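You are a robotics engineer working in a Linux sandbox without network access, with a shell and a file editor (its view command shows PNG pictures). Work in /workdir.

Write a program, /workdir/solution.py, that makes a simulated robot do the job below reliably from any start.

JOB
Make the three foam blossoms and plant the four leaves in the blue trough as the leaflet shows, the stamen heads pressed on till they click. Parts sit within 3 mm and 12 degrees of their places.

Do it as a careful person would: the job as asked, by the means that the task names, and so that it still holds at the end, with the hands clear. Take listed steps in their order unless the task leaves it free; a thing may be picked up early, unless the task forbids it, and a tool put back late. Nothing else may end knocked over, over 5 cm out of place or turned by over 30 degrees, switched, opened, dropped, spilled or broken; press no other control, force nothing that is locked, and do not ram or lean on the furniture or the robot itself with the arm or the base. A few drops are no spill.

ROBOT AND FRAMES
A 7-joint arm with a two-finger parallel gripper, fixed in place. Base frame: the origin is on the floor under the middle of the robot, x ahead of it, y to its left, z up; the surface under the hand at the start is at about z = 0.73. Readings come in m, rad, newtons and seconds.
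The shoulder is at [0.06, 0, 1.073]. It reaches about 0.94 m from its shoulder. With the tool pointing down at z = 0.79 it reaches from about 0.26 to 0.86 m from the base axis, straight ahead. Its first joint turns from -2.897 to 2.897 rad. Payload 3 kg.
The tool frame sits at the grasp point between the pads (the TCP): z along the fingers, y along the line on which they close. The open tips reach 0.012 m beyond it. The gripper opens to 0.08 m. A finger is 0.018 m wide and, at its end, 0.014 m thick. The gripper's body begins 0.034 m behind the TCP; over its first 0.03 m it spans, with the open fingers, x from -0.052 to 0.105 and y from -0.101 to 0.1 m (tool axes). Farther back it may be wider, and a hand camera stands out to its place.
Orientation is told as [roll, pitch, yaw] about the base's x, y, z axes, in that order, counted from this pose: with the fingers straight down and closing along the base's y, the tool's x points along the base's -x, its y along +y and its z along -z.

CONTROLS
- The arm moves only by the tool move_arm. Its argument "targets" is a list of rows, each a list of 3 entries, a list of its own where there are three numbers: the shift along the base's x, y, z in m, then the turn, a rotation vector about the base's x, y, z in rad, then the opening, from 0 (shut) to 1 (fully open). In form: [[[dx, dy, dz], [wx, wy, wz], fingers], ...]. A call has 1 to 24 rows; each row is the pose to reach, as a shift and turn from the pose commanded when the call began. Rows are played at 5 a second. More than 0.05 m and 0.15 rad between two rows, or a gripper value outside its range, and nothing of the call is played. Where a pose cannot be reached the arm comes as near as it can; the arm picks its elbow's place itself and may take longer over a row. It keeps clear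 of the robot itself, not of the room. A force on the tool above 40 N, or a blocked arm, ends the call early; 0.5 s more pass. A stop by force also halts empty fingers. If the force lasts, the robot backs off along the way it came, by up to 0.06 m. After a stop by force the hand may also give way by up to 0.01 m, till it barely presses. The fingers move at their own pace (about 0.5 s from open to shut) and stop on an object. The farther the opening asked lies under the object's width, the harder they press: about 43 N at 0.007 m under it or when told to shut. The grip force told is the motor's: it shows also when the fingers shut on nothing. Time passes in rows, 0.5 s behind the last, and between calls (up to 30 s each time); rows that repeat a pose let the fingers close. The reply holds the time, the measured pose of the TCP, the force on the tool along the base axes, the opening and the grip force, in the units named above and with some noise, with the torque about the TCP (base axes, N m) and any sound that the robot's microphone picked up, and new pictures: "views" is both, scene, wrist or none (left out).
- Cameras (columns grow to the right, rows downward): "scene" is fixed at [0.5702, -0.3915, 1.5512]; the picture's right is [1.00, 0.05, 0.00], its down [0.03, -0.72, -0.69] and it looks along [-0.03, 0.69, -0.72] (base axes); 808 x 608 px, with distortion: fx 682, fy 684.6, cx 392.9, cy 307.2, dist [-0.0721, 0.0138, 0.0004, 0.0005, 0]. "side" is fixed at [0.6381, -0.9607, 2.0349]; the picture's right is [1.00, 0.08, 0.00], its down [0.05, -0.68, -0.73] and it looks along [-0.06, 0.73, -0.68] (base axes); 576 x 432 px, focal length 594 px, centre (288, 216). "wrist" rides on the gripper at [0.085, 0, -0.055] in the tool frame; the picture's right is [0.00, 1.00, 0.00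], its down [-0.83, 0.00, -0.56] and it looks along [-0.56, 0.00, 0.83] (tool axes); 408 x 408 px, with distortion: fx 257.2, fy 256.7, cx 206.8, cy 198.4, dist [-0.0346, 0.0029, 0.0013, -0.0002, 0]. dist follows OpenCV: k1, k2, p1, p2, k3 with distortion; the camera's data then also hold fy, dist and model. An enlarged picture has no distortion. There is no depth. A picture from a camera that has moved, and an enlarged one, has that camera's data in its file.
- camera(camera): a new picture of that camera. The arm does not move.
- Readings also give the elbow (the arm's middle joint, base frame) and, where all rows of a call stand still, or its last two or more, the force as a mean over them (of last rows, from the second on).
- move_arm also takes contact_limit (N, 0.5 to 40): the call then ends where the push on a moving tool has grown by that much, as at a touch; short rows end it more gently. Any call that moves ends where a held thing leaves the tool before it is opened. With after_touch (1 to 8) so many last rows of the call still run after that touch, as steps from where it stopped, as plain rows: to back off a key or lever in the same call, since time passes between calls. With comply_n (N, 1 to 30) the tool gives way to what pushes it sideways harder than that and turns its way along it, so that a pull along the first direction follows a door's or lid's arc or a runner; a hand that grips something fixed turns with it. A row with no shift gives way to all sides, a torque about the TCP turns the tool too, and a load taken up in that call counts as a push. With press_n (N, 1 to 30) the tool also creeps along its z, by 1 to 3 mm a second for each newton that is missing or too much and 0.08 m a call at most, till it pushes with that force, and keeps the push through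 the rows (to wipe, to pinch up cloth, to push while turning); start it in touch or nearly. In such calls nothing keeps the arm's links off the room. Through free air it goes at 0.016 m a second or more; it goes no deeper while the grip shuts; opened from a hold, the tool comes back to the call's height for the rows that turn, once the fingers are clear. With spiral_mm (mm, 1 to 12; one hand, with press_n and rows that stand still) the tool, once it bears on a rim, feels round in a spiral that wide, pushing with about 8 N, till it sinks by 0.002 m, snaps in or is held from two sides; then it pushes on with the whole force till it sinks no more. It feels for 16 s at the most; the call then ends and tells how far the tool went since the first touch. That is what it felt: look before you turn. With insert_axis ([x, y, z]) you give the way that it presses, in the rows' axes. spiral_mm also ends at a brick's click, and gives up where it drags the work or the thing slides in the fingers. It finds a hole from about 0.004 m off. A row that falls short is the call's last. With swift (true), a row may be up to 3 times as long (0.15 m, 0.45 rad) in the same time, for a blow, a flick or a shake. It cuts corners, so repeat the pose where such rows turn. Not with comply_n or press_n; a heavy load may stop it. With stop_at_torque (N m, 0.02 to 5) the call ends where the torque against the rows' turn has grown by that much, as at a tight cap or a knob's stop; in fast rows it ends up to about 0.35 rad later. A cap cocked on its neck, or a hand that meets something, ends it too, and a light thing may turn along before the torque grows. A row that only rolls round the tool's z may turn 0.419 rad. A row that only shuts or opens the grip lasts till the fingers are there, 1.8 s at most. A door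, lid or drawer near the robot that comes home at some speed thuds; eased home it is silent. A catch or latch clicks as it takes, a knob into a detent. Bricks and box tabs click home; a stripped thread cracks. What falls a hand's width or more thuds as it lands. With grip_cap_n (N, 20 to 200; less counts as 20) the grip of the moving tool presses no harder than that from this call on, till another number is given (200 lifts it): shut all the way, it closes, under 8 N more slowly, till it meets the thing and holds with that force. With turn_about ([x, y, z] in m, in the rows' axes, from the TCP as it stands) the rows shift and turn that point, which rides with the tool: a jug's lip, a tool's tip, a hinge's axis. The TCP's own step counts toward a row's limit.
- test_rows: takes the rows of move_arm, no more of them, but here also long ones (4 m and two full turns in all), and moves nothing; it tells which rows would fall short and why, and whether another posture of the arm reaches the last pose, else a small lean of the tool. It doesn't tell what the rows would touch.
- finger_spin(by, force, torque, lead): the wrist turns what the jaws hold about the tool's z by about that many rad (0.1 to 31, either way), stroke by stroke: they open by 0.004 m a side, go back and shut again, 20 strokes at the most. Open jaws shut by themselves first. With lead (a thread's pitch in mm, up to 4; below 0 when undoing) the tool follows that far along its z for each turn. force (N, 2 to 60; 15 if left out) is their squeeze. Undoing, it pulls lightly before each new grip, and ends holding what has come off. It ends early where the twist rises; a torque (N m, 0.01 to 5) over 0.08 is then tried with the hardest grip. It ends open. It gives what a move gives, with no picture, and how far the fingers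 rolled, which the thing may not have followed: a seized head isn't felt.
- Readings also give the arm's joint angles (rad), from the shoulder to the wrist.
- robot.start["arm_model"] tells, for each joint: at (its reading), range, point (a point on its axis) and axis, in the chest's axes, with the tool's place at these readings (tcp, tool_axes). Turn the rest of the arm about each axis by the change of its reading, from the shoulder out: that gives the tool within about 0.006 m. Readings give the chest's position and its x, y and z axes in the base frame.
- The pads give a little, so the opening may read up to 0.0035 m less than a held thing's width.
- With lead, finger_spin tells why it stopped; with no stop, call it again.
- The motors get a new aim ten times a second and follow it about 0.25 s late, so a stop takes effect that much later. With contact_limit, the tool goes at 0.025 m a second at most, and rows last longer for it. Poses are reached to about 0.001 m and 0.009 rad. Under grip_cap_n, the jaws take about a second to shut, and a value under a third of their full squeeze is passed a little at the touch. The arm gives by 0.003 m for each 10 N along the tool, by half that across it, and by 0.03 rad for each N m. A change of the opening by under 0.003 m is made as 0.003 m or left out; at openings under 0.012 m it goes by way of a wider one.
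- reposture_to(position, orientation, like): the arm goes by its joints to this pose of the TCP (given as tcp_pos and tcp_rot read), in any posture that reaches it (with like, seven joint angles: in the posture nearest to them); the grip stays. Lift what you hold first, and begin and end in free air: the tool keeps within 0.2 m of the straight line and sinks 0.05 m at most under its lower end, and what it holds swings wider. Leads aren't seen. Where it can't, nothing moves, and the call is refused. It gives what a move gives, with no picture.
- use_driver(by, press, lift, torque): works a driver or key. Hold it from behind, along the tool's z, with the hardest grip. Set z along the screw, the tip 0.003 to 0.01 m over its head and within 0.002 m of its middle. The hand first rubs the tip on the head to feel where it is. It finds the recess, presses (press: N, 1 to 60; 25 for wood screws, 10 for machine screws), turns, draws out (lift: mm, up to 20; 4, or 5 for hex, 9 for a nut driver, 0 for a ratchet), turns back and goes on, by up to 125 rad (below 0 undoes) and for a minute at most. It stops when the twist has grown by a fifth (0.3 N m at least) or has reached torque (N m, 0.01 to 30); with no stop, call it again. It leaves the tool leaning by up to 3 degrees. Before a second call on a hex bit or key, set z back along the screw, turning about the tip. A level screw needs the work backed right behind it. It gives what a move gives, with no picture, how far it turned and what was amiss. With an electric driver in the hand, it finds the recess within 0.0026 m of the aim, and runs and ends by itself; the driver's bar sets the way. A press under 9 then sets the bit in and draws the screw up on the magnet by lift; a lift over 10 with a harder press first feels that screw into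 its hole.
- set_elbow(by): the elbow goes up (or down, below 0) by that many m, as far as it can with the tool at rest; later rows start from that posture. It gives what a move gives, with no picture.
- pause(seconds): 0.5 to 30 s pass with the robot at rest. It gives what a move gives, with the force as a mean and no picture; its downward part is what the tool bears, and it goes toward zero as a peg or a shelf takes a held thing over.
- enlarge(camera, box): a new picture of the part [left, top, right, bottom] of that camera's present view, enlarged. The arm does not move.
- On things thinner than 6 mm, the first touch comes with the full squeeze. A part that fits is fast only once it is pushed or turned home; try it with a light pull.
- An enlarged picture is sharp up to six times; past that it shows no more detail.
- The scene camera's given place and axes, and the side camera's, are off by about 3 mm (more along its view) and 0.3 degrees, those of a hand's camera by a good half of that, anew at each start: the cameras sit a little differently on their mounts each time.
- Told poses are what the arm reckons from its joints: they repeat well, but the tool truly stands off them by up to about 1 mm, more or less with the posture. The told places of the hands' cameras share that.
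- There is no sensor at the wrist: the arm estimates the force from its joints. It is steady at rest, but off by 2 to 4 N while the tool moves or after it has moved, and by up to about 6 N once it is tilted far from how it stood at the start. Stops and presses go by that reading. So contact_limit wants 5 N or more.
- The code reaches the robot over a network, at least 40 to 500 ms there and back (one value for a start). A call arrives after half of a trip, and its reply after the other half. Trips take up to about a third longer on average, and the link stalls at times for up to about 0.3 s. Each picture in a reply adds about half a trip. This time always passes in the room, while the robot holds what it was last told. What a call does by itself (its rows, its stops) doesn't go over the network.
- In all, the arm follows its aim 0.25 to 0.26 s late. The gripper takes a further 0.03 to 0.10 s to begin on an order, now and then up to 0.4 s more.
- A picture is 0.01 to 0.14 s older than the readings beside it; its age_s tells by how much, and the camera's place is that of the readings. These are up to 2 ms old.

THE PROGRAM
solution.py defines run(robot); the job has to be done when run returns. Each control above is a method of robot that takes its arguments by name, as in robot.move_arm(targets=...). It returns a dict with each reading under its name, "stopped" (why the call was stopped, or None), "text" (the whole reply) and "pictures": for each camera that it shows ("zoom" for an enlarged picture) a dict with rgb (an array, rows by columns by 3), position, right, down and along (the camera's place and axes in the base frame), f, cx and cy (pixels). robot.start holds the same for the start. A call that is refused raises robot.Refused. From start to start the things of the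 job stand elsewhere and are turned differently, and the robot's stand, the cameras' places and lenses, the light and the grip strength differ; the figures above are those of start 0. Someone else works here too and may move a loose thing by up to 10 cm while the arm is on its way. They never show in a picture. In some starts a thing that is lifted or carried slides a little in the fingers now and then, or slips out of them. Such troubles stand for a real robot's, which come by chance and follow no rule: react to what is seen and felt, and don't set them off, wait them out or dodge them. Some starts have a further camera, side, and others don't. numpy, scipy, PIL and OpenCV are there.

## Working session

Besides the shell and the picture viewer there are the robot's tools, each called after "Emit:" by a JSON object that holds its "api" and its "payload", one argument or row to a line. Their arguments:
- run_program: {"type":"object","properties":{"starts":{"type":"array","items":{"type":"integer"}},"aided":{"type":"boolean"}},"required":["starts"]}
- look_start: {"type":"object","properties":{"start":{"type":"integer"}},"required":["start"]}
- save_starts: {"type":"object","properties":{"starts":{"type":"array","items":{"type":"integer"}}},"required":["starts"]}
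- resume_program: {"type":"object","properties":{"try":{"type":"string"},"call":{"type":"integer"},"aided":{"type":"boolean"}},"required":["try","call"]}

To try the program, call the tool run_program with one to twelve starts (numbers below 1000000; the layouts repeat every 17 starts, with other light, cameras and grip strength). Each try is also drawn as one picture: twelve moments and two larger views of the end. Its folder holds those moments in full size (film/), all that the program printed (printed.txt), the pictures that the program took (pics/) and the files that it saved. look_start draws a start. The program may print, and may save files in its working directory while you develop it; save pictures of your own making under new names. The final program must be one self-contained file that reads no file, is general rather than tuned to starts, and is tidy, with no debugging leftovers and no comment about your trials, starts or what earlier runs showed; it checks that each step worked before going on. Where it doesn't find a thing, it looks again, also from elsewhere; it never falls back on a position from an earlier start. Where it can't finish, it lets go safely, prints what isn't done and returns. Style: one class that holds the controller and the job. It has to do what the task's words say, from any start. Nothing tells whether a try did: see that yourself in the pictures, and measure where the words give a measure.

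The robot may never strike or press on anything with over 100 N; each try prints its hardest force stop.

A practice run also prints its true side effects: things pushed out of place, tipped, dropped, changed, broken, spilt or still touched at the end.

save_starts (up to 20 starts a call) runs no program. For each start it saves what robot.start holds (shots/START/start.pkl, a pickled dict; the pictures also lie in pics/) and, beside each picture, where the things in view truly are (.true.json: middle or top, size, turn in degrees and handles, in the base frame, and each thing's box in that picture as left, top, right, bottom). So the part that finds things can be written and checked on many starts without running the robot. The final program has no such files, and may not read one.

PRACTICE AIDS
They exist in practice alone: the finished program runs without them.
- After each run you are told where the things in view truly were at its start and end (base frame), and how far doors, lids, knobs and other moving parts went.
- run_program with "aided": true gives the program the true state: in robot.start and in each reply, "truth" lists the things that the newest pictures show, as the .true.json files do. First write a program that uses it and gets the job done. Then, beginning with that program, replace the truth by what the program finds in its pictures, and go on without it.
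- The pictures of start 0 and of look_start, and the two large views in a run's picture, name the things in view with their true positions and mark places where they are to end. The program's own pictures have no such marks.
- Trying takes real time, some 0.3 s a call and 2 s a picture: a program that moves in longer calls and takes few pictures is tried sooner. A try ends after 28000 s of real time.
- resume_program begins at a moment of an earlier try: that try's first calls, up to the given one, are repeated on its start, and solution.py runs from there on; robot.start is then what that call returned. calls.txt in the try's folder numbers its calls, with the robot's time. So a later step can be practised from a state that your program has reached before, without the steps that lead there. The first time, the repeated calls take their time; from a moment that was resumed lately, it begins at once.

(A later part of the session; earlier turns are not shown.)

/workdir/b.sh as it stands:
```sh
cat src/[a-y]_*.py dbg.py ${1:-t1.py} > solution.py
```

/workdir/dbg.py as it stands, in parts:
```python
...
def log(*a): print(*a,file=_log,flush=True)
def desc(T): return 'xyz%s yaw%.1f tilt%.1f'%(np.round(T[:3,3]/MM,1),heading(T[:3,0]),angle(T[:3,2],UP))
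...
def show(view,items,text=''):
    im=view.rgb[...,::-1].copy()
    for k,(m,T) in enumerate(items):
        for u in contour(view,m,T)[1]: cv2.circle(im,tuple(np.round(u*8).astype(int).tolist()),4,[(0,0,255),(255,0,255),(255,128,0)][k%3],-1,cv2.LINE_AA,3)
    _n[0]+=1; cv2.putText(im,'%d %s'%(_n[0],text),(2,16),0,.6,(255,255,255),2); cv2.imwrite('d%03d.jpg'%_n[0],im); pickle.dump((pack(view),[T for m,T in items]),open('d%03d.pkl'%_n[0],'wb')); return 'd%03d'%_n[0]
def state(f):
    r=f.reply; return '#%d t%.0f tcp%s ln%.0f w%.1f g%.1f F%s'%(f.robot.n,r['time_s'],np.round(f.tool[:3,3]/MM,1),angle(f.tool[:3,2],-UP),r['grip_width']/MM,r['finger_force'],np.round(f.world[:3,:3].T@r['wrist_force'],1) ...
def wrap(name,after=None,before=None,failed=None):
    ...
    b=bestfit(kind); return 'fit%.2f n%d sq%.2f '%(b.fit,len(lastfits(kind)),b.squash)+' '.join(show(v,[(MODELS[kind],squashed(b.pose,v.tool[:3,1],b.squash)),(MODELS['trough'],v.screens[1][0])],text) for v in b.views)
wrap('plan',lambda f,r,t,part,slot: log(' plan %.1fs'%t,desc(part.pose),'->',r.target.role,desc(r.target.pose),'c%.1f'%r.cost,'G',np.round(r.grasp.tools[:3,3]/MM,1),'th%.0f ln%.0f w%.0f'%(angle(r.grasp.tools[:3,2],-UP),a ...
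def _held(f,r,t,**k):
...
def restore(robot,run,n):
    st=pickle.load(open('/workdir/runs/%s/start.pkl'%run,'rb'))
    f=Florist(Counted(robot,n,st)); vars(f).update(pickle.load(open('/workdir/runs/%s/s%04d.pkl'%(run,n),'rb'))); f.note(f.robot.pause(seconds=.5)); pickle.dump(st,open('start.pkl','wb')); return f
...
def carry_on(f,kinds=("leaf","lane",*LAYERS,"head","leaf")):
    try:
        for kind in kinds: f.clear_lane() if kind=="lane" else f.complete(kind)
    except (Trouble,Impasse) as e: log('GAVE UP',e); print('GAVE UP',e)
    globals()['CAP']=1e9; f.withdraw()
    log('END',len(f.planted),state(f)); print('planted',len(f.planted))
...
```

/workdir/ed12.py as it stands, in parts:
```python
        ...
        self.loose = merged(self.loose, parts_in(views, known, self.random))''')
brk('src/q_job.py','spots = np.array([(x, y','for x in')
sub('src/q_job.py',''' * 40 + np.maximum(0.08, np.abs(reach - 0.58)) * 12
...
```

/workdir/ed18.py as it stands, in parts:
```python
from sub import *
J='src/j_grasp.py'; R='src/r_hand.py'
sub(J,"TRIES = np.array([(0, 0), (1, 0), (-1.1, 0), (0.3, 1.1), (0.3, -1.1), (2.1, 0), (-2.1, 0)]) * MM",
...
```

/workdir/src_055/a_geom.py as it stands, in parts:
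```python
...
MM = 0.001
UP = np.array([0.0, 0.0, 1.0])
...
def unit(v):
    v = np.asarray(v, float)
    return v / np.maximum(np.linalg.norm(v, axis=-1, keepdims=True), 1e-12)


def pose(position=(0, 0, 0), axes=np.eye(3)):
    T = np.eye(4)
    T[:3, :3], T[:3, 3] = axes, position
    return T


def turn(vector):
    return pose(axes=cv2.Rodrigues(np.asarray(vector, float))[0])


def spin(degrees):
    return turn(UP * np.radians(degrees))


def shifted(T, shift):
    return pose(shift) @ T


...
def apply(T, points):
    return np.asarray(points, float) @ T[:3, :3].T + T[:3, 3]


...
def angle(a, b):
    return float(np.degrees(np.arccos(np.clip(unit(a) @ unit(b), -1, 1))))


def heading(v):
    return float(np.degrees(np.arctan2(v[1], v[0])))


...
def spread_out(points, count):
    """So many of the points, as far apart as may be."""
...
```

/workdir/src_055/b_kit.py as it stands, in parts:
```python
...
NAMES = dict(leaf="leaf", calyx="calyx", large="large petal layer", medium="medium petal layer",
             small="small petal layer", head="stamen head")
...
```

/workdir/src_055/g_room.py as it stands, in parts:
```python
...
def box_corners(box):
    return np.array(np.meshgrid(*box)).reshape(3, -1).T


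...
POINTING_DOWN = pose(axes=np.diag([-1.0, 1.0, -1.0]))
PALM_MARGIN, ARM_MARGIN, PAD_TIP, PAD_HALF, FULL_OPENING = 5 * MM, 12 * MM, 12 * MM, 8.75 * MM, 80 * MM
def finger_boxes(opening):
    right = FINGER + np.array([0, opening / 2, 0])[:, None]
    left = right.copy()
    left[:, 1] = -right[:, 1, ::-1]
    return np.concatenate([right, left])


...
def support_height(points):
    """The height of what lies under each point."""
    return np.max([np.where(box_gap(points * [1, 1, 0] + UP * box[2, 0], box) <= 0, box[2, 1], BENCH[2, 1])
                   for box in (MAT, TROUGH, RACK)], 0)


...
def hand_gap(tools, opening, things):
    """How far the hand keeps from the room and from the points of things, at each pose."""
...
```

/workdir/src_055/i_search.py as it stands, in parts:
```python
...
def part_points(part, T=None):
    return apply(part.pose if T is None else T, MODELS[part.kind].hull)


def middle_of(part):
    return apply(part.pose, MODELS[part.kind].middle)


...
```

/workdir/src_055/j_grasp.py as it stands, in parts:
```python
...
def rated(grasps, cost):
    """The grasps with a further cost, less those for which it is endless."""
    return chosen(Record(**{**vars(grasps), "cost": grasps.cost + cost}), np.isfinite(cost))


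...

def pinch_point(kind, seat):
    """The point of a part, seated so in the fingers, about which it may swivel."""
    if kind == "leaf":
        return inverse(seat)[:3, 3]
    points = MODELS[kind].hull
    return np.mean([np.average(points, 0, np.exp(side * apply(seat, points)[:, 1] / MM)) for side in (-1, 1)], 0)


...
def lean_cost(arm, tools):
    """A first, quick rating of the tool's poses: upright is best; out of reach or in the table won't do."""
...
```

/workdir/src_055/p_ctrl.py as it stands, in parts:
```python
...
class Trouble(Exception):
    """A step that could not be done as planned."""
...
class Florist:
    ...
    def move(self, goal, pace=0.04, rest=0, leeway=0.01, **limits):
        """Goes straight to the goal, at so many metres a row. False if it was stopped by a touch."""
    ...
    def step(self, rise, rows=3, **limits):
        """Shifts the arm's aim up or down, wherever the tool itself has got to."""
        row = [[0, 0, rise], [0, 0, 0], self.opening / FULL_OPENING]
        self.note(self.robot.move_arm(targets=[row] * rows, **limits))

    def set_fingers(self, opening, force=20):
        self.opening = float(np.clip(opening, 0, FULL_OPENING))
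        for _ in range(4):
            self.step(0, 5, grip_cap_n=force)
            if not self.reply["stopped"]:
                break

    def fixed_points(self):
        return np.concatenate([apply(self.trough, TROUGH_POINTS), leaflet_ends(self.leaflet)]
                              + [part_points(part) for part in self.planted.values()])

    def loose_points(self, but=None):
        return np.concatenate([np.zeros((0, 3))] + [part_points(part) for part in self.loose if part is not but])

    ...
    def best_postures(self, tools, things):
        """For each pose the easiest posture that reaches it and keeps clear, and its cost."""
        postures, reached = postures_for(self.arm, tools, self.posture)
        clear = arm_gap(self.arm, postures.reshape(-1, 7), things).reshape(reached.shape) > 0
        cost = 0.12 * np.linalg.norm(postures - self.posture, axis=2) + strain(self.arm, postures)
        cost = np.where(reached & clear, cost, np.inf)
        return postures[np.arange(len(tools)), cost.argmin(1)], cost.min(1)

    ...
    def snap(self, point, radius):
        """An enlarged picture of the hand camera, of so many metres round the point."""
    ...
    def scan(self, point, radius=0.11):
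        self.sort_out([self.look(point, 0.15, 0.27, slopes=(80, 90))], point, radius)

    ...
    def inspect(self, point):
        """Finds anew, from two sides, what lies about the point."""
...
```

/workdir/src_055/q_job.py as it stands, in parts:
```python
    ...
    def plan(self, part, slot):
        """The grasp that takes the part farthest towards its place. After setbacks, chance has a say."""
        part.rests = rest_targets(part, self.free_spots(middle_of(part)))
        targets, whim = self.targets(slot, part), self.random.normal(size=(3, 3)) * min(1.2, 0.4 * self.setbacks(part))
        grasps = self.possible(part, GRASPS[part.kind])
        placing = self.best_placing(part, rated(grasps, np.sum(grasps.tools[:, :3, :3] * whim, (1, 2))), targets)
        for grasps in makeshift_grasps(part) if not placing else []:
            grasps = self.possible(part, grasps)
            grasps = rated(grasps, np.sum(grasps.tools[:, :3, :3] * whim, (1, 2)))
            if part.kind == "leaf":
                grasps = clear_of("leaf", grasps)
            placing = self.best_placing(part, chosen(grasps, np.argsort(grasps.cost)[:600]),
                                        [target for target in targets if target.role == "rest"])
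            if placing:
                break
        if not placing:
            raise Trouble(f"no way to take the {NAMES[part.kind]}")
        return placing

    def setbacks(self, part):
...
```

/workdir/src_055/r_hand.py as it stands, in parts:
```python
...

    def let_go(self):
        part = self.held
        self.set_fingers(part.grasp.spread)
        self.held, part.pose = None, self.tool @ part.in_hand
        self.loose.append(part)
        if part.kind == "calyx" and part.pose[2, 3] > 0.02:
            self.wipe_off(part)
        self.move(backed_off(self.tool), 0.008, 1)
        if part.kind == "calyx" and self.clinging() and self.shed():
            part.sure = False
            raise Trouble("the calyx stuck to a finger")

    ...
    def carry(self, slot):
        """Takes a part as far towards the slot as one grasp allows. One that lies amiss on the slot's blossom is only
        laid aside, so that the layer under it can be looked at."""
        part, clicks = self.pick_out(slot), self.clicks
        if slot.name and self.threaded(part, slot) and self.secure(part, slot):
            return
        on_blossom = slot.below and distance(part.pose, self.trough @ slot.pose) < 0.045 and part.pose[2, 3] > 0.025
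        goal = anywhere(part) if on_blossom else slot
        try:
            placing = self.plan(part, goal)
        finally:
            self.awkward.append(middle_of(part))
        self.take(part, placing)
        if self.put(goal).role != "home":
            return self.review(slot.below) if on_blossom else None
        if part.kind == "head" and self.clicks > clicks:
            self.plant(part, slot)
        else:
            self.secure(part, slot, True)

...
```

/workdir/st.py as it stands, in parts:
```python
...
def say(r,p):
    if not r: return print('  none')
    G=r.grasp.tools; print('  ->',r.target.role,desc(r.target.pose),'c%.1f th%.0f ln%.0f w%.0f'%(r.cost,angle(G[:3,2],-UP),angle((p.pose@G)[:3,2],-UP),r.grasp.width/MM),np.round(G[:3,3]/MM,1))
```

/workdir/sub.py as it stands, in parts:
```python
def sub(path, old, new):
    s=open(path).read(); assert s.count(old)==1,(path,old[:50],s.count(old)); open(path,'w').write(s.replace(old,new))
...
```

```bash
cd /workdir && cat > e1.py <<'E'
from sub import *
sub('src/j_grasp.py','''def pinch_point(kind, seat):''','''def rakes(part, outward):
    """Poses of the open hand, stretched far out, with the tip of one finger on the part; best on its middle."""
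    spots, middle = spread_out(part_points(part) * [1, 1, 0], 40), middle_of(part) * [1, 1, 0]
    tools = np.array([spin(heading(outward) + side * yaw) @ turn([0, -np.radians(lean), 0]) @ POINTING_DOWN
                      @ spin(180 + side * 4) @ pose((PAD_HALF, side * (FULL_OPENING / 2 + 7 * MM), -PAD_TIP))
                      for side in (-1, 1) for yaw in range(0, 51, 10) for lean in range(35, 56, 4)])
    return Record(tools=np.concatenate([shifted(tools, spot + UP * (support_height(spot) + 2 * MM)) for spot in spots]),
                  cost=np.repeat(np.linalg.norm(spots - middle, axis=1) / (3 * MM), len(tools)))


def pinch_point(kind, seat):''')
sub('src/q_job.py','''            if placing:
                break
        if not placing:
            raise Trouble(f"no way to take the {NAMES[part.kind]}")
        return placing
''','''            if placing:
                break
        return placing
''')
sub('src/q_job.py','"""The grasp that takes the part farthest towards its place. After setbacks, chance has a say."""','"""The grasp that takes the part farthest towards its place, if any. After setbacks, chance has a say."""')
sub('src/r_hand.py','''        try:
            placing = self.plan(part, goal)
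        finally:
            self.awkward.append(middle_of(part))
        self.take''','''        placing = self.plan(part, goal)
        self.awkward.append(middle_of(part))
        if not placing:
            return self.rake(part)
        self.take''')
sub('src/r_hand.py','''    def let_go(self):''','''    def rake(self, part):
        """Draws a part that lies too far off for any grasp nearer, with the tip of one finger."""
        away = (middle_of(part) - self.arm.points[0]) * [1, 1, 0]
        ways, fixed, loose = rakes(part, away), self.fixed_points(), self.loose_points(part)
        strokes = np.outer(np.arange(9) * -0.01, unit(away))
        ways = rated(ways, lean_cost(self.arm, ways.tools) + self.random.random(len(ways.cost)))
        free = np.cumprod([hand_gap(shifted(ways.tools, stroke), FULL_OPENING, np.concatenate([fixed, loose])) > 0
                           for stroke in strokes], 0).sum(0)
        order = np.argsort(np.where(free > 2, ways.cost - free / 3, np.inf))[:min(80, np.sum(free > 2))]
        if np.linalg.norm(away) < 0.78 or not len(order):
            raise Trouble(f"no way to take the {NAMES[part.kind]}")
        postures, cost = self.best_postures(ways.tools[order], fixed)
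        best = np.argmin(cost + ways.cost[order] - free[order] / 3)
        if np.isinf(cost[best]):
            raise Trouble(f"the {NAMES[part.kind]} is out of reach")
        tool, stroke = ways.tools[order[best]], strokes[free[order[best]] - 1]
        self.set_fingers(FULL_OPENING)
        self.go(shifted(tool, UP * 0.03), postures[best])
        self.move(tool, 0.005, 1, contact_limit=6)
        self.move(shifted(self.tool, stroke), 0.005, 1, contact_limit=12)
        self.step(0.03, 4)
        self.scan(middle_of(part) + stroke / 2)

    def let_go(self):''')
sub('dbg.py',"wrap('plan',lambda f,r,t,part,slot: log(","wrap('rake',lambda f,r,t,p: log('  RAKED %.1fs'%t,desc(p.pose),state(f)))\nwrap('plan',lambda f,r,t,part,slot: log(' plan none %.1fs'%t,desc(part.pose)) if not r else log(")
E
python3 e1.py; cat > q5.py <<'E'
from st import *
f=state('055_start102',1094)
p=[q for q in f.loose if q.kind=='large'][0]; sh=f.arm.points[0]
out=unit((p.pose[:3,3]-sh)*[1,1,0]); P0=p.pose.copy()
class Done(Exception): pass
def go(goal,q):
    C=apply(shifted(goal,-UP*.03),np.concatenate([box_corners(b) for b in finger_boxes(.08)[[0,3]]])); 
    print('  low corners',np.round((C[np.argsort(C[:,2])[:4]]-p.pose[:3,3])/MM).tolist(),'lean%.0f'%angle(goal[:3,2],-UP),q.round(2)); raise Done
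f.go=go; f.set_fingers=lambda *a:0
for d in (-.03,-.015,0,.008,.014,.02):
    p.pose=shifted(P0,out*d); t=time.time(); print('R%.3f'%np.linalg.norm((p.pose[:3,3]-sh)[:2]),out)
    try: f.rake(p)
    except Done: pass
    except Trouble as e: print(e)
    print('  %.1fs'%(time.time()-t))
E
export OMP_NUM_THREADS=1 OPENBLAS_NUM_THREADS=1; python3 q5.py
```

```text
R0.886 [-0.4514  0.8923 -0.    ]
no way to take the large petal layer
  0.0s
R0.901 [-0.4514  0.8923 -0.    ]
no way to take the large petal layer
  0.0s
R0.916 [-0.4514  0.8923 -0.    ]
no way to take the large petal layer
  0.0s
R0.924 [-0.4514  0.8923 -0.    ]
no way to take the large petal layer
  0.0s
R0.930 [-0.4514  0.8923 -0.    ]
no way to take the large petal layer
  0.0s
R0.936 [-0.4514  0.8923 -0.    ]
no way to take the large petal layer
  0.0s
```

```bash
cd /workdir && python3 - <<'E'
from sub import *
sub('src/j_grasp.py','spin(heading(outward) + side * yaw)','spin(heading(outward) - side * yaw)')
E
export OMP_NUM_THREADS=1 OPENBLAS_NUM_THREADS=1; python3 - <<'E'
from dev import *
for side in (-1,1):
    T=spin(-side*30) @ turn([0, -np.radians(45), 0]) @ POINTING_DOWN@ spin(180 + side * 4) @ pose((PAD_HALF, side * (FULL_OPENING / 2 + 7 * MM), -PAD_TIP))
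    print(apply(T,[(-PAD_HALF,y,PAD_TIP) for y in (-.047,.047)])/MM)
E
python3 q5.py
```

```text
[[-50.9009  78.8898  -4.6366]
 [  0.       0.       0.    ]]
[[  0.       0.       0.    ]
 [-50.9009 -78.8898  -4.6366]]
R0.886 [-0.4514  0.8923 -0.    ]
no way to take the large petal layer
  0.0s
R0.901 [-0.4514  0.8923 -0.    ]
no way to take the large petal layer
  0.0s
R0.916 [-0.4514  0.8923 -0.    ]
no way to take the large petal layer
  0.0s
R0.924 [-0.4514  0.8923 -0.    ]
no way to take the large petal layer
  0.0s
R0.930 [-0.4514  0.8923 -0.    ]
no way to take the large petal layer
  0.0s
R0.936 [-0.4514  0.8923 -0.    ]
no way to take the large petal layer
  0.0s
```

```bash
cd /workdir && python3 - <<'E'
from sub import *
sub('src/j_grasp.py','spin(180 + side * 4)','spin(180 - side * 4)')
E
export OMP_NUM_THREADS=1 OPENBLAS_NUM_THREADS=1; python3 q5.py
```

```text
R0.886 [-0.4514  0.8923 -0.    ]
  low corners [[4.0, 7.0, 1.0], [0.0, -7.0, 1.0], [-22.0, -84.0, 5.0], [-26.0, -97.0, 6.0]] lean43 [1.18 1.42 0.1  0.74 0.84 0.69 1.67]
  0.6s
R0.901 [-0.4514  0.8923 -0.    ]
  low corners [[5.0, -0.0, 1.0], [-1.0, -13.0, 1.0], [-36.0, -85.0, 5.0], [-42.0, -97.0, 6.0]] lean43 [ 1.26  1.47 -0.    0.67  0.92  0.58  1.84]
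  0.3s
R0.916 [-0.4514  0.8923 -0.    ]
  low corners [[10.0, -8.0, 1.0], [2.0, -19.0, 1.0], [-44.0, -84.0, 6.0], [-53.0, -95.0, 6.0]] lean51 [1.21 1.51 0.24 0.66 0.86 0.33 1.83]
  0.2s
R0.924 [-0.4514  0.8923 -0.    ]
  low corners [[-1.0, -28.0, 1.0], [13.0, -29.0, 1.0], [93.0, -29.0, 5.0], [107.0, -29.0, 6.0]] lean43 [ 1.35  1.49 -0.29  0.7  -0.44  0.38 -2.16]
  0.1s
R0.930 [-0.4514  0.8923 -0.    ]
  low corners [[9.0, -22.0, 1.0], [3.0, -35.0, 1.0], [-31.0, -107.0, 6.0], [-37.0, -119.0, 6.0]] lean51 [1.14 1.51 0.32 0.66 0.78 0.48 1.71]
  0.0s
R0.936 [-0.4514  0.8923 -0.    ]
no way to take the large petal layer
  0.0s
```

```bash
cd /workdir && cat > t5.py <<'E'
def run(robot):
    f=restore(robot,'055_start102',1094); carry_on(f,("large",))
E
sh b.sh t5.py; sed -n 1090,1098p runs/055_start102/calls.txt | cut -c1-150; ls runs | tail -3
```

```text
1090 1340.5 s enlarge
1091 1342.0 s reposture_to
1092 1342.7 s move_arm
1093 1342.8 s enlarge
1094 1345.1 s move_arm
1095 1346.7 s move_arm
1096 1348.5 s reposture_to
1097 1349.3 s move_arm
1098 1349.5 s enlarge
055_start97
055_start98
055_start99
```

Emit:
{"api": "resume_program", "payload": {
  "try": "055_start102",
  "call": 1094
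}}

```text
start 102: the program ran to its end; ended at 1544 s after 155 calls; force stops 1, the hardest at 40 N; side effects: none; picture: runs/056_start102/film.png
truly, at the start (base frame, m): calyx middle [0.358, 0.471, 0.742], turned -120.0 degrees; large petal layer middle [0.419, 0.75, 0.742], turned -120.0 degrees; medium petal layer middle [0.287, 0.539, 0.743], turned 120.0 degrees; small petal layer middle [0.478, 0.445, 0.744], turned -141.0 degrees; calyx middle [0.43, 0.472, 0.742], turned 124.0 degrees; large petal layer middle [0.295, 0.694, 0.742], turned 26.0 degrees; medium petal layer middle [0.392, 0.619, 0.743], turned -11.0 degrees; small petal layer middle [0.52, 0.397, 0.744], turned 140.0 degrees; calyx middle [0.583, 0.597, 0.742], turned 15.0 degrees; large petal layer middle [0.332, 0.806, 0.736], turned -136.0 degrees; medium petal layer middle [0.459, 0.667, 0.743], turned -138.0 degrees; small petal layer middle [0.585, 0.33, 0.744], turned 55.0 degrees; leaf pick middle [0.596, 0.127, 0.744], turned -65.0 degrees; leaf pick middle [0.783, 0.033, 0.745], turned 45.0 degrees; leaf pick middle [0.636, 0.105, 0.749], turned -119.0 degrees; leaf pick middle [0.838, 0.341, 0.751], turned 64.0 degrees
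truly, at the end (base frame, m): calyx middle [0.693, 0.388, 0.812], turned -114.0 degrees; large petal layer middle [0.558, 0.523, 0.824], turned 171.0 degrees; medium petal layer middle [0.286, 0.538, 0.743], turned 120.0 degrees; small petal layer middle [0.478, 0.445, 0.744], turned -141.0 degrees; calyx middle [0.626, 0.458, 0.83], turned 99.0 degrees; large petal layer middle [0.628, 0.455, 0.842], turned -43.0 degrees; medium petal layer middle [0.391, 0.618, 0.743], turned -11.0 degrees; small petal layer middle [0.519, 0.396, 0.744], turned 141.0 degrees; calyx middle [0.56, 0.522, 0.812], turned -44.0 degrees; large petal layer middle [0.693, 0.388, 0.824], turned -117.0 degrees; medium petal layer middle [0.458, 0.666, 0.743], turned -138.0 degrees; small petal layer middle [0.584, 0.33, 0.744], turned 55.0 degrees; leaf pick middle [0.536, 0.438, 0.779], turned -150.0 degrees; leaf pick middle [0.476, 0.511, 0.779], turned 173.0 degrees; leaf pick middle [0.608, 0.365, 0.779], turned -120.0 degrees; leaf pick middle [0.682, 0.306, 0.779], turned -80.0 degrees
planted 10
```

```bash
cd /workdir && cut -c1-200 runs/056_start102/log.txt | head -70
```

```text
== large petal layer of blossom 3 cpu2 real910 #1095 t1346 tcp[-412.9   63.6  167.1] ln34 w64.7 g0.0 F[ 0.6 -0.3  0.5]
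 plan none 0.2s xyz[-491.2  115.9  -46. ] yaw54.7 tilt0.0
    stop 1106 stopped in row 6: the force on the tool changed by as much as was asked; the commanded pos
 look1 0.9s [-472.   82.  -40.] large[-479  105] ['d001']
  RAKED 1.3s xyz[-491.2  115.9  -46. ] yaw54.7 tilt0.0 #1110 t1369 tcp[-471.8   41.7  137.4] ln34 w79.6 g0.0 F[-0.4  0.5 -0.5]
== large petal layer of blossom 3 cpu4 real927 #1110 t1369 tcp[-471.8   41.7  137.4] ln34 w79.6 g0.0 F[-0.4  0.5 -0.5]
 look2 1.2s [-479.  105.  -39.] large[-479  105] ['d002', 'd003']
 plan none 0.2s xyz[-480.5  104.   -46.5] yaw37.5 tilt0.4
    stop 1122 stopped in row 7: the force on the tool changed by as much as was asked; the commanded pos
 look1 0.9s [-461.   69.  -40.] large[-479  104] ['d004']
  RAKED 1.4s xyz[-480.5  104.   -46.5] yaw37.5 tilt0.4 #1127 t1391 tcp[-461.2   29.7  136.7] ln34 w79.6 g0.0 F[-2.4 -0.4  1.4]
== large petal layer of blossom 3 cpu7 real942 #1127 t1391 tcp[-461.2   29.7  136.7] ln34 w79.6 g0.0 F[-2.4 -0.4  1.4]
 look2 1.4s [-479.  104.  -39.] large[-479  104] ['d005', 'd006']
 plan none 0.1s xyz[-480.6  103.3  -46.8] yaw36.7 tilt0.3
    stop 1139 stopped in row 7: the force on the tool changed by as much as was asked; the commanded pos
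 look1 0.8s [-461.   69.  -41.] large[-477  102] ['d007']
  RAKED 1.3s xyz[-480.6  103.3  -46.8] yaw36.7 tilt0.3 #1144 t1415 tcp[-461.4   29.   136.6] ln34 w79.6 g0.1 F[ 1.3 -2.9  1.1]
== large petal layer of blossom 3 cpu10 real958 #1144 t1415 tcp[-461.4   29.   136.6] ln34 w79.6 g0.1 F[ 1.3 -2.9  1.1]
 look2 1.1s [-477.  102.  -39.] large[-477  102] ['d008', 'd009']
 plan none 0.2s xyz[-478.3  100.9  -46.5] yaw37.3 tilt0.3
    stop 1156 stopped in row 7: the force on the tool changed by as much as was asked; the commanded pos
 look1 0.8s [-459.   66.  -40.] large[-475   99] ['d010']
  RAKED 1.3s xyz[-478.3  100.9  -46.5] yaw37.3 tilt0.3 #1161 t1438 tcp[-479.    31.3  136.6] ln35 w79.6 g0.2 F[ 0.5 -0.5  1.4]
 look1 0.2s [-80.   0.   0.] medium[-266   53] small[-31 -96] small[-96 -90] small[ 61 -98] ['d011']
 look1 0.3s [80.  0.  0.] small[-31 -96] small[ 61 -98] head[230 -81] ['d012']
== large petal layer of blossom 3 cpu14 real979 #1167 t1446 tcp[ 46.2 -20.1 177.6] ln34 w79.6 g0.0 F[-1.8 -0.1  0.8]
 look2 1.4s [-475.   99.  -39.] large[-475   99] ['d013', 'd014']
 plan none 0.2s xyz[-476.3   97.9  -47. ] yaw37.7 tilt0.3
    stop 1180 stopped in row 8: the force on the tool changed by as much as was asked; the commanded pos
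 look1 1.0s [-457.   63.  -41.] large[-473   97] ['d015']
  RAKED 1.6s xyz[-476.3   97.9  -47. ] yaw37.7 tilt0.3 #1185 t1471 tcp[-456.7   23.4  136. ] ln34 w79.6 g0.0 F[-1.3 -0.6  2.2]
== large petal layer of blossom 3 cpu17 real996 #1185 t1471 tcp[-456.7   23.4  136. ] ln34 w79.6 g0.0 F[-1.3 -0.6  2.2]
 look2 1.4s [-473.   97.  -39.] large[-473   97] ['d016', 'd017']
 plan 0.4s xyz[-474.5   95.6  -46.8] yaw35.2 tilt0.3 -> rest xyz[-349.7 -100.7  -38.8] yaw-60.0 tilt0.0 c30.6 G [  2.5 -13.4  15.1] th43 ln43 w59
    stop 1203 stopped in row 5: the force on the tool passed its limit at 40 N (the readings are from af
    stop 1204 stopped in row 3: the held thing left the tool; the commanded pose is now the measured one
  grip #1205 t1496 tcp[-465.3   84.7  -30.8] ln43 w50.7 g1.6 F[ 0.1  0.3 -0.4]
  held moved2.5 [-1.4 -0.9 22.3] xyz[-474.8   95.5   -3. ] yaw35.1 tilt3.4 fit0.79 n1 sq0.08 d018 #1209 t1500 tcp[-464.8   85.1   14.3] ln43 w50.7 g1.9 F[-1.4 -0.3  0.5]
  held moved0.9 [-1.  -0.8 22. ] xyz[95.5 22.2 79.6] yaw72.0 tilt1.9 fit0.79 n1 sq0.08 d019 #1218 t1514 tcp[110.5  18.8  95.5] ln46 w50.7 g1.0 F[ 0.5 -1.9  0.4]
  slack [-0.  -0.4  0. ] fit0.98
  hover home xyz[95.  21.6 44.9] yaw72.0 tilt0.0
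  held moved0.1 [-1.  -0.8 22. ] xyz[95.4 21.7 66.4] yaw72.0 tilt0.6 fit0.78 n1 sq0.08 d020 #1224 t1518 tcp[110.1  19.   82.6] ln45 w50.7 g1.8 F[ 0.9 -0.1  0.1]
  lower True #1225 t1520 tcp[109.4  19.1  61.4] ln45 w50.7 g1.4 F[ 0.6  0.6 -0. ]
  slack [ 0.1 -0.3  0.1] fit0.95
  SITS d0.2 a0.6/0.1 xyz[94.9 21.8 42. ] yaw0.1 tilt0.6 fit0.81 n6 sq0.00 d021
 review large petal layer of blossom 1 #1229
  slack [ 0.2 -0.3 -0.1] fit0.96
  SITS d0.3 a0.1/0.2 xyz[-95.1  21.9  41.7] yaw0.2 tilt0.1 fit0.80 n6 sq-0.00 d022
 review large petal layer of blossom 2 #1235
  slack [ 0.1 -0.3 -0.1] fit0.96
  SITS d0.3 a0.6/1.6 xyz[ 0.2 21.8 59.8] yaw1.6 tilt0.6 fit0.80 n6 sq0.00 d023
 review large petal layer of blossom 3 #1241
  slack [ 0.1 -0.4  0. ] fit0.98
  SITS d0.3 a0.1/0.0 xyz[94.7 21.9 41.8] yaw-0.0 tilt0.1 fit0.80 n6 sq-0.00 d024
END 10 #1249 t1544 tcp[   0.2 -159.8  219.9] ln0 w64.7 g0.2 F[-1.6 -1.3  1.5]
```

```bash
cd /workdir && cat > t5.py <<'E'
def run(robot):
    f=restore(robot,'055_start102',1094)
    for h in (6,4,8):
        part=[p for p in f.loose if p.kind=='large'][0]; f.inspect(middle_of(part)); part=[p for p in f.loose if p.kind=='large'][0]
        mv=f.move; n=[0]
        def move(goal,pace=.04,rest=0,leeway=.01,**k):
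            if k.get('contact_limit')==6:
                goal=shifted(goal,UP*(h-2)*MM); r=mv(goal,pace,rest,leeway,**k); log('down',h,r,np.round((f.tool-goal)[:3,3]/MM,1),state(f),show(f.snap(middle_of(part),.06),[],'down'),desc(part.pose),np.round(apply(f.tool,[(-PAD_HALF,y,PAD_TIP) for y in (-.047,.047)])/MM).tolist()); return r
            if k.get('contact_limit')==12:
                T=f.tool
                for s in (.15,.3,.5,1):
                    r=mv(shifted(T,(goal-T)[:3,3]*s),pace,rest,leeway,**k); log('drag',r,state(f),show(f.snap(middle_of(part),.06),[],'drag'))
                return r
            return mv(goal,pace,rest,leeway,**k)
        f.move=move; f.rake(part); f.move=mv
E
sh b.sh t5.py
```

```text
(no output)
```

Emit:
{"api": "resume_program", "payload": {
  "try": "055_start102",
  "call": 1094
}}

```text
start 102: the program ran to its end; ended at 1440 s after 83 calls; force stops 0; side effects: none; picture: runs/057_start102/film.png
truly, at the start (base frame, m): calyx middle [0.358, 0.471, 0.742], turned -120.0 degrees; large petal layer middle [0.419, 0.75, 0.742], turned -120.0 degrees; medium petal layer middle [0.287, 0.539, 0.743], turned 120.0 degrees; small petal layer middle [0.478, 0.445, 0.744], turned -141.0 degrees; calyx middle [0.43, 0.472, 0.742], turned 124.0 degrees; large petal layer middle [0.295, 0.694, 0.742], turned 26.0 degrees; medium petal layer middle [0.392, 0.619, 0.743], turned -11.0 degrees; small petal layer middle [0.52, 0.397, 0.744], turned 140.0 degrees; calyx middle [0.583, 0.597, 0.742], turned 15.0 degrees; large petal layer middle [0.332, 0.806, 0.736], turned -136.0 degrees; medium petal layer middle [0.459, 0.667, 0.743], turned -138.0 degrees; small petal layer middle [0.585, 0.33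, 0.744], turned 55.0 degrees; leaf pick middle [0.596, 0.127, 0.744], turned -65.0 degrees; leaf pick middle [0.783, 0.033, 0.745], turned 45.0 degrees; leaf pick middle [0.636, 0.105, 0.749], turned -119.0 degrees; leaf pick middle [0.838, 0.341, 0.751], turned 64.0 degrees
truly, at the end (base frame, m): calyx middle [0.693, 0.388, 0.812], turned -114.0 degrees; large petal layer middle [0.558, 0.524, 0.824], turned 171.0 degrees; medium petal layer middle [0.287, 0.539, 0.743], turned 120.0 degrees; small petal layer middle [0.478, 0.445, 0.744], turned -141.0 degrees; large petal layer middle [0.628, 0.456, 0.842], turned -43.0 degrees; medium petal layer middle [0.392, 0.619, 0.743], turned -11.0 degrees; small petal layer middle [0.52, 0.397, 0.744], turned 140.0 degrees; large petal layer middle [0.344, 0.859, 0.736], turned -149.0 degrees; medium petal layer middle [0.459, 0.667, 0.743], turned -138.0 degrees; small petal layer middle [0.585, 0.33, 0.744], turned 55.0 degrees; leaf pick middle [0.536, 0.439, 0.779], turned -150.0 degrees; leaf pick middle [0.476, 0.512, 0.779], turned 172.0 degrees; leaf pick middle [0.609, 0.366, 0.779], turned -120.0 degrees; leaf pick middle [0.682, 0.306, 0.779], turned -80.0 degrees; stamen head middle [0.717, 0.222, 0.744], turned -27.0 degrees; stamen head middle [0.818, 0.231, 0.744], turned 110.0 degrees
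```

```bash
cd /workdir && cut -c1-260 runs/057_start102/log.txt | grep -v look; cat mont.py; python3 - <<'E'
import cv2,glob,numpy as np
fs=sorted(glob.glob('runs/057_start102/d*.jpg')); ims=[cv2.resize(cv2.imread(f),(300,300)) for f in fs]
while len(ims)%8: ims.append(ims[0]*0)
cv2.imwrite('/tmp/m.png',np.vstack([np.hstack(ims[i+2:i+7]) for i in range(0,len(ims),8)]))
E
```

```text
down 6 True [-0.2 -0.6  0.5] #1113 t1372 tcp[-435.1   94.9  -22.6] ln43 w79.6 g0.0 F[-1.8 -0.7  1.4] d003 xyz[-491.7  116.2  -47.1] yaw55.2 tilt0.5 [[-481.0, 97.0, -39.0], [-388.0, 96.0, -35.0]]
drag True #1115 t1373 tcp[-429.4   84.9  -22.9] ln43 w79.6 g0.0 F[-1.8 -0.8  0.9] d004
drag True #1117 t1374 tcp[-424.9   73.2  -22.3] ln43 w79.6 g0.1 F[-0.6 -0.8  0. ] d005
drag True #1119 t1377 tcp[-417.8   58.6  -22.5] ln43 w79.6 g0.0 F[-0.4 -2.1 -0.7] d006
drag True #1121 t1379 tcp[-398.8   24.4  -22.7] ln43 w79.6 g0.0 F[-1.4 -1.7  1.3] d007
  RAKED 1.5s xyz[-491.7  116.2  -47.1] yaw55.2 tilt0.5 #1126 t1383 tcp[-472.7   41.7  135.9] ln35 w79.6 g0.0 F[-0.1 -0.2  0.4]
down 4 True [ 0.1  0.7 -0.1] #1139 t1401 tcp[-436.3   84.1  -25.1] ln47 w79.6 g0.1 F[-0.8 -0.4 -0.7] d011 xyz[-490.7  113.8  -46.6] yaw52.1 tilt0.4 [[-481.0, 96.0, -42.0], [-389.0, 78.0, -37.0]]
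drag True #1141 t1402 tcp[-430.9   73.4  -25.4] ln47 w79.6 g0.1 F[0.  0.1 0.4] d012
drag True #1143 t1404 tcp[-425.1   62.2  -24.7] ln47 w79.6 g0.0 F[ 0.3  0.4 -0.2] d013
drag True #1145 t1406 tcp[-418.6   48.2  -25.2] ln47 w79.6 g0.1 F[-0.6 -0.7  0. ] d014
drag True #1147 t1408 tcp[-400.9   13.4  -25.1] ln47 w79.6 g0.0 F[ 0.7 -1.3  1.4] d015
  RAKED 1.4s xyz[-490.7  113.8  -46.6] yaw52.1 tilt0.4 #1152 t1412 tcp[-471.2   39.7  136.7] ln35 w79.6 g0.0 F[ 0.1 -1.1 -0.5]
down 8 True [ 0.1 -0.2 -0. ] #1164 t1429 tcp[-433.    96.9  -21.1] ln43 w79.6 g0.1 F[ 1.5 -1.8  0.4] d019 xyz[-484.6  108.3  -46.7] yaw39.9 tilt0.3 [[-479.0, 99.0, -38.0], [-385.0, 98.0, -34.0]]
drag True #1166 t1430 tcp[-428.1   87.   -21.6] ln43 w79.6 g0.1 F[-0.7 -1.7  1.2] d020
drag True #1168 t1432 tcp[-421.9   75.   -20.4] ln43 w79.6 g0.1 F[-0.9  0.4 -0.6] d021
drag True #1170 t1433 tcp[-415.1   60.7  -21. ] ln43 w79.6 g0.2 F[-0.1 -0.2 -0.4] d022
drag True #1172 t1436 tcp[-397.5   25.7  -21.4] ln43 w79.6 g0.0 F[-2.4 -2.4  1.2] d023
  RAKED 1.5s xyz[-484.6  108.3  -46.7] yaw39.9 tilt0.3 #1177 t1440 tcp[-465.4   34.   137.1] ln35 w79.6 g0.1 F[-0.6 -0.4 -0.7]
import sys, cv2, numpy as np
def mont(files,out,cols,scale=1.0):
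    ims=[cv2.imread(f) if isinstance(f,str) else f for f in files]
    ims=[cv2.resize(i,None,fx=scale,fy=scale,interpolation=cv2.INTER_AREA if scale<1 else cv2.INTER_CUBIC) for i in ims]
    h=max(i.shape[0] for i in ims); w=max(i.shape[1] for i in ims)
    rows=(len(ims)+cols-1)//cols
    M=np.zeros((rows*h,cols*w,3),np.uint8)
    for k,i in enumerate(ims):
        M[k//cols*h:k//cols*h+i.shape[0],k%cols*w:k%cols*w+i.shape[1]]=i
    cv2.imwrite(out,M)
if __name__=='__main__':
    mont(sys.argv[4:],sys.argv[1],int(sys.argv[2]),float(sys.argv[3]))
```

View /tmp/m.png

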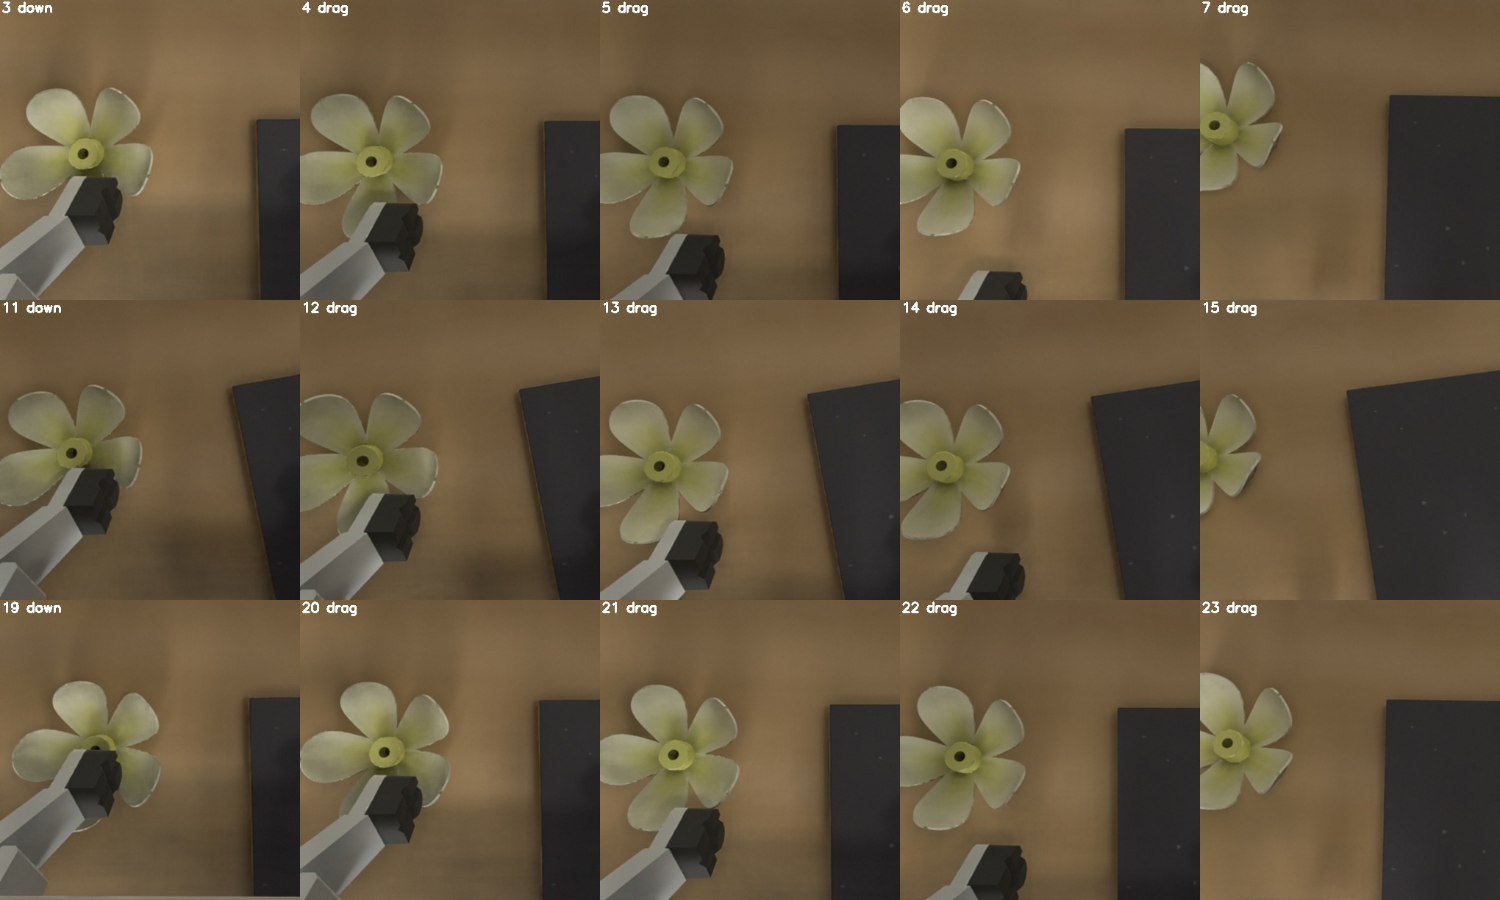

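```bash
cd /workdir && sed -i 's/for h in (6,4,8):/for h in (0,-1.5,1,-1):/; s/r=mv(goal,pace,rest,leeway,\*\*k); log(.down/r=mv(goal,pace,rest,leeway); log('"'"'down/; s/r=mv(shifted(T,(goal-T)\[:3,3\]\*s),pace,rest,leeway,\*\*k)/r=mv(shifted(G[0],(goal-T)[:3,3]*s),pace,rest,leeway)/; s/goal=shifted(goal,UP\*(h-2)\*MM);/goal=G[0]=shifted(goal,UP*(h-2)*MM);/; s/n=\[0\]/G=[0]/' t5.py && cat t5.py && sed -i 's/spin(180 - side \* 4)/spin(180 - side * 6)/' src/j_grasp.py && sh b.sh t5.py
```

```text
def run(robot):
    f=restore(robot,'055_start102',1094)
    for h in (0,-1.5,1,-1):
        part=[p for p in f.loose if p.kind=='large'][0]; f.inspect(middle_of(part)); part=[p for p in f.loose if p.kind=='large'][0]
        mv=f.move; G=[0]
        def move(goal,pace=.04,rest=0,leeway=.01,**k):
            if k.get('contact_limit')==6:
                goal=G[0]=shifted(goal,UP*(h-2)*MM); r=mv(goal,pace,rest,leeway); log('down',h,r,np.round((f.tool-goal)[:3,3]/MM,1),state(f),show(f.snap(middle_of(part),.06),[],'down'),desc(part.pose),np.round(apply(f.tool,[(-PAD_HALF,y,PAD_TIP) for y in (-.047,.047)])/MM).tolist()); return r
            if k.get('contact_limit')==12:
                T=f.tool
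                for s in (.15,.3,.5,1):
                    r=mv(shifted(G[0],(goal-T)[:3,3]*s),pace,rest,leeway); log('drag',r,state(f),show(f.snap(middle_of(part),.06),[],'drag'))
                return r
            return mv(goal,pace,rest,leeway,**k)
        f.move=move; f.rake(part); f.move=mv
```

Emit:
{"api": "resume_program", "payload": {
  "try": "055_start102",
  "call": 1094
}}

```text
start 102: the program crashed; ended at 1449 s after 92 calls; force stops 0; side effects: none; picture: runs/058_start102/film.png
truly, at the start (base frame, m): calyx middle [0.358, 0.471, 0.742], turned -120.0 degrees; large petal layer middle [0.419, 0.75, 0.742], turned -120.0 degrees; medium petal layer middle [0.287, 0.539, 0.743], turned 120.0 degrees; small petal layer middle [0.478, 0.445, 0.744], turned -141.0 degrees; calyx middle [0.43, 0.472, 0.742], turned 124.0 degrees; large petal layer middle [0.295, 0.694, 0.742], turned 26.0 degrees; medium petal layer middle [0.392, 0.619, 0.743], turned -11.0 degrees; small petal layer middle [0.52, 0.397, 0.744], turned 140.0 degrees; calyx middle [0.583, 0.597, 0.742], turned 15.0 degrees; large petal layer middle [0.332, 0.806, 0.736], turned -136.0 degrees; medium petal layer middle [0.459, 0.667, 0.743], turned -138.0 degrees; small petal layer middle [0.585, 0.33, 0.744], turned 55.0 degrees; leaf pick middle [0.596, 0.127, 0.744], turned -65.0 degrees; leaf pick middle [0.783, 0.033, 0.745], turned 45.0 degrees; leaf pick middle [0.636, 0.105, 0.749], turned -119.0 degrees; leaf pick middle [0.838, 0.341, 0.751], turned 64.0 degrees
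truly, at the end (base frame, m): calyx middle [0.693, 0.388, 0.812], turned -114.0 degrees; large petal layer middle [0.558, 0.523, 0.824], turned 171.0 degrees; medium petal layer middle [0.287, 0.538, 0.743], turned 120.0 degrees; small petal layer middle [0.478, 0.445, 0.744], turned -141.0 degrees; large petal layer middle [0.628, 0.455, 0.842], turned -43.0 degrees; medium petal layer middle [0.391, 0.618, 0.743], turned -11.0 degrees; small petal layer middle [0.519, 0.396, 0.744], turned 140.0 degrees; large petal layer middle [0.299, 0.737, 0.739], turned -132.0 degrees; medium petal layer middle [0.458, 0.666, 0.743], turned -138.0 degrees; small petal layer middle [0.585, 0.33, 0.744], turned 55.0 degrees; leaf pick middle [0.536, 0.438, 0.779], turned -150.0 degrees; leaf pick middle [0.476, 0.511, 0.779], turned 173.0 degrees; leaf pick middle [0.609, 0.365, 0.779], turned -120.0 degrees; leaf pick middle [0.682, 0.306, 0.779], turned -80.0 degrees; stamen head middle [0.717, 0.222, 0.744], turned -27.0 degrees; stamen head middle [0.818, 0.23, 0.744], turned 111.0 degrees
Traceback (most recent call last):
  File "solution.py", line 2413, in run
    f.move=move; f.rake(part); f.move=mv
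                 ~~~~~~^^^^^^
  File "solution.py", line 2322, in new
    try: r=old(self,*a,**k)
           ~~~^^^^^^^^^^^^^
  File "solution.py", line 1991, in rake
    raise Trouble(f"no way to take the {NAMES[part.kind]}")
<run_path>.Trouble: no way to take the large petal layer
```

```bash
cd /workdir && cut -c1-260 runs/058_start102/log.txt | grep -v look;  python3 - <<'E'
import cv2,glob,numpy as np
fs=sorted(glob.glob('runs/058_start102/d*.jpg')); ims=[cv2.resize(cv2.imread(f),(260,260)) for f in fs]
while len(ims)%8: ims.append(ims[0]*0)
cv2.imwrite('/tmp/m.png',np.vstack([np.hstack(ims[i+2:i+7]) for i in range(0,24,8)]))
E
```

```text
down 0 True [0.2 0.2 1.7] #1109 t1365 tcp[-499.5   55.8  -26.1] ln47 w79.6 g0.1 F[-0.4 -1.1  3.3] d003 xyz[-491.7  116.2  -47.2] yaw55.2 tilt0.3 [[-524.0, 15.0, -37.0], [-481.0, 98.0, -44.0]]
drag True #1111 t1366 tcp[-494.8   45.3  -26.5] ln47 w79.6 g0.1 F[-2.  -0.6  4.8] d004
drag True #1113 t1368 tcp[-490.5   34.3  -26.9] ln47 w80.0 g0.6 F[-4.   2.3  5.2] d005
drag True #1115 t1369 tcp[-482.6   20.8  -27.2] ln47 w80.0 g1.0 F[-5.7  4.   6.4] d006
drag True #1117 t1372 tcp[-463.7  -15.2  -27. ] ln47 w80.0 g1.4 F[-5.4  3.6  6.5] d007
  RAKED 1.1s xyz[-491.7  116.2  -47.2] yaw55.2 tilt0.3 #1122 t1375 tcp[-394.8   36.9  116. ] ln51 w79.6 g0.0 F[1.6 0.1 1.6]
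down -1.5 True [-0.9  1.8  5.6] #1139 t1400 tcp[-434.3   91.4  -23.7] ln47 w78.8 g0.0 F[ 2.4  0.3 10. ] d011 xyz[-483.6  108.6  -46.4] yaw41.6 tilt0.4 [[-479.0, 102.0, -41.0], [-387.0, 86.0, -35.0]]
drag True #1141 t1401 tcp[-429.8   79.3  -26.6] ln47 w80.0 g0.7 F[-2.9  5.2  9.3] d012
drag True #1143 t1403 tcp[-424.5   67.6  -27.1] ln47 w80.0 g1.1 F[-4.1  3.5 13.2] d013
drag True #1145 t1404 tcp[-416.4   56.4  -27.5] ln47 w80.0 g1.2 F[-7.6 10.9 16.2] d014
drag True #1147 t1407 tcp[-396.4   21.2  -27.4] ln47 w80.0 g1.1 F[-5.6 14.4 21.4] d015
  RAKED 1.5s xyz[-483.6  108.6  -46.4] yaw41.6 tilt0.4 #1152 t1411 tcp[-484.5   40.   136.7] ln34 w79.6 g0.1 F[-1.1  0.1 -0.6]
down 1 True [-0.2  0.6  4.1] #1167 t1432 tcp[-474.1   18.2  -22.8] ln43 w79.2 g0.0 F[ 0.8 -0.8  5.8] d019 xyz[-463.8   61.8  -46.7] yaw54.4 tilt0.2 [[-490.0, -27.0, -35.0], [-461.0, 62.0, -40.0]]
drag True #1169 t1434 tcp[-468.3   10.1  -23.5] ln43 w80.0 g0.8 F[-0.4  3.5  9. ] d020
drag True #1171 t1435 tcp[-462.5   -2.6  -23.9] ln43 w80.0 g1.2 F[-1.1  4.9 13.9] d021
drag True #1173 t1437 tcp[-457.9  -16.7  -23.7] ln43 w80.0 g1.4 F[-5.2  8.8 18.6] d022
drag True #1175 t1440 tcp[-442.1  -52.8  -23.1] ln43 w80.0 g1.1 F[-12.1   9.5  23.9] d023
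  RAKED 2.1s xyz[-463.8   61.8  -46.7] yaw54.4 tilt0.2 #1180 t1443 tcp[-405.    27.6  136.8] ln35 w79.6 g0.0 F[-0.3 -1.3 -0.5]
  !! rake no way to take the large petal layer | #1186 t1449 tcp[-405.   -30.1   35.7] ln23 w79.6 g0.0 F[ 0.1 -0.6  1. ] 
```

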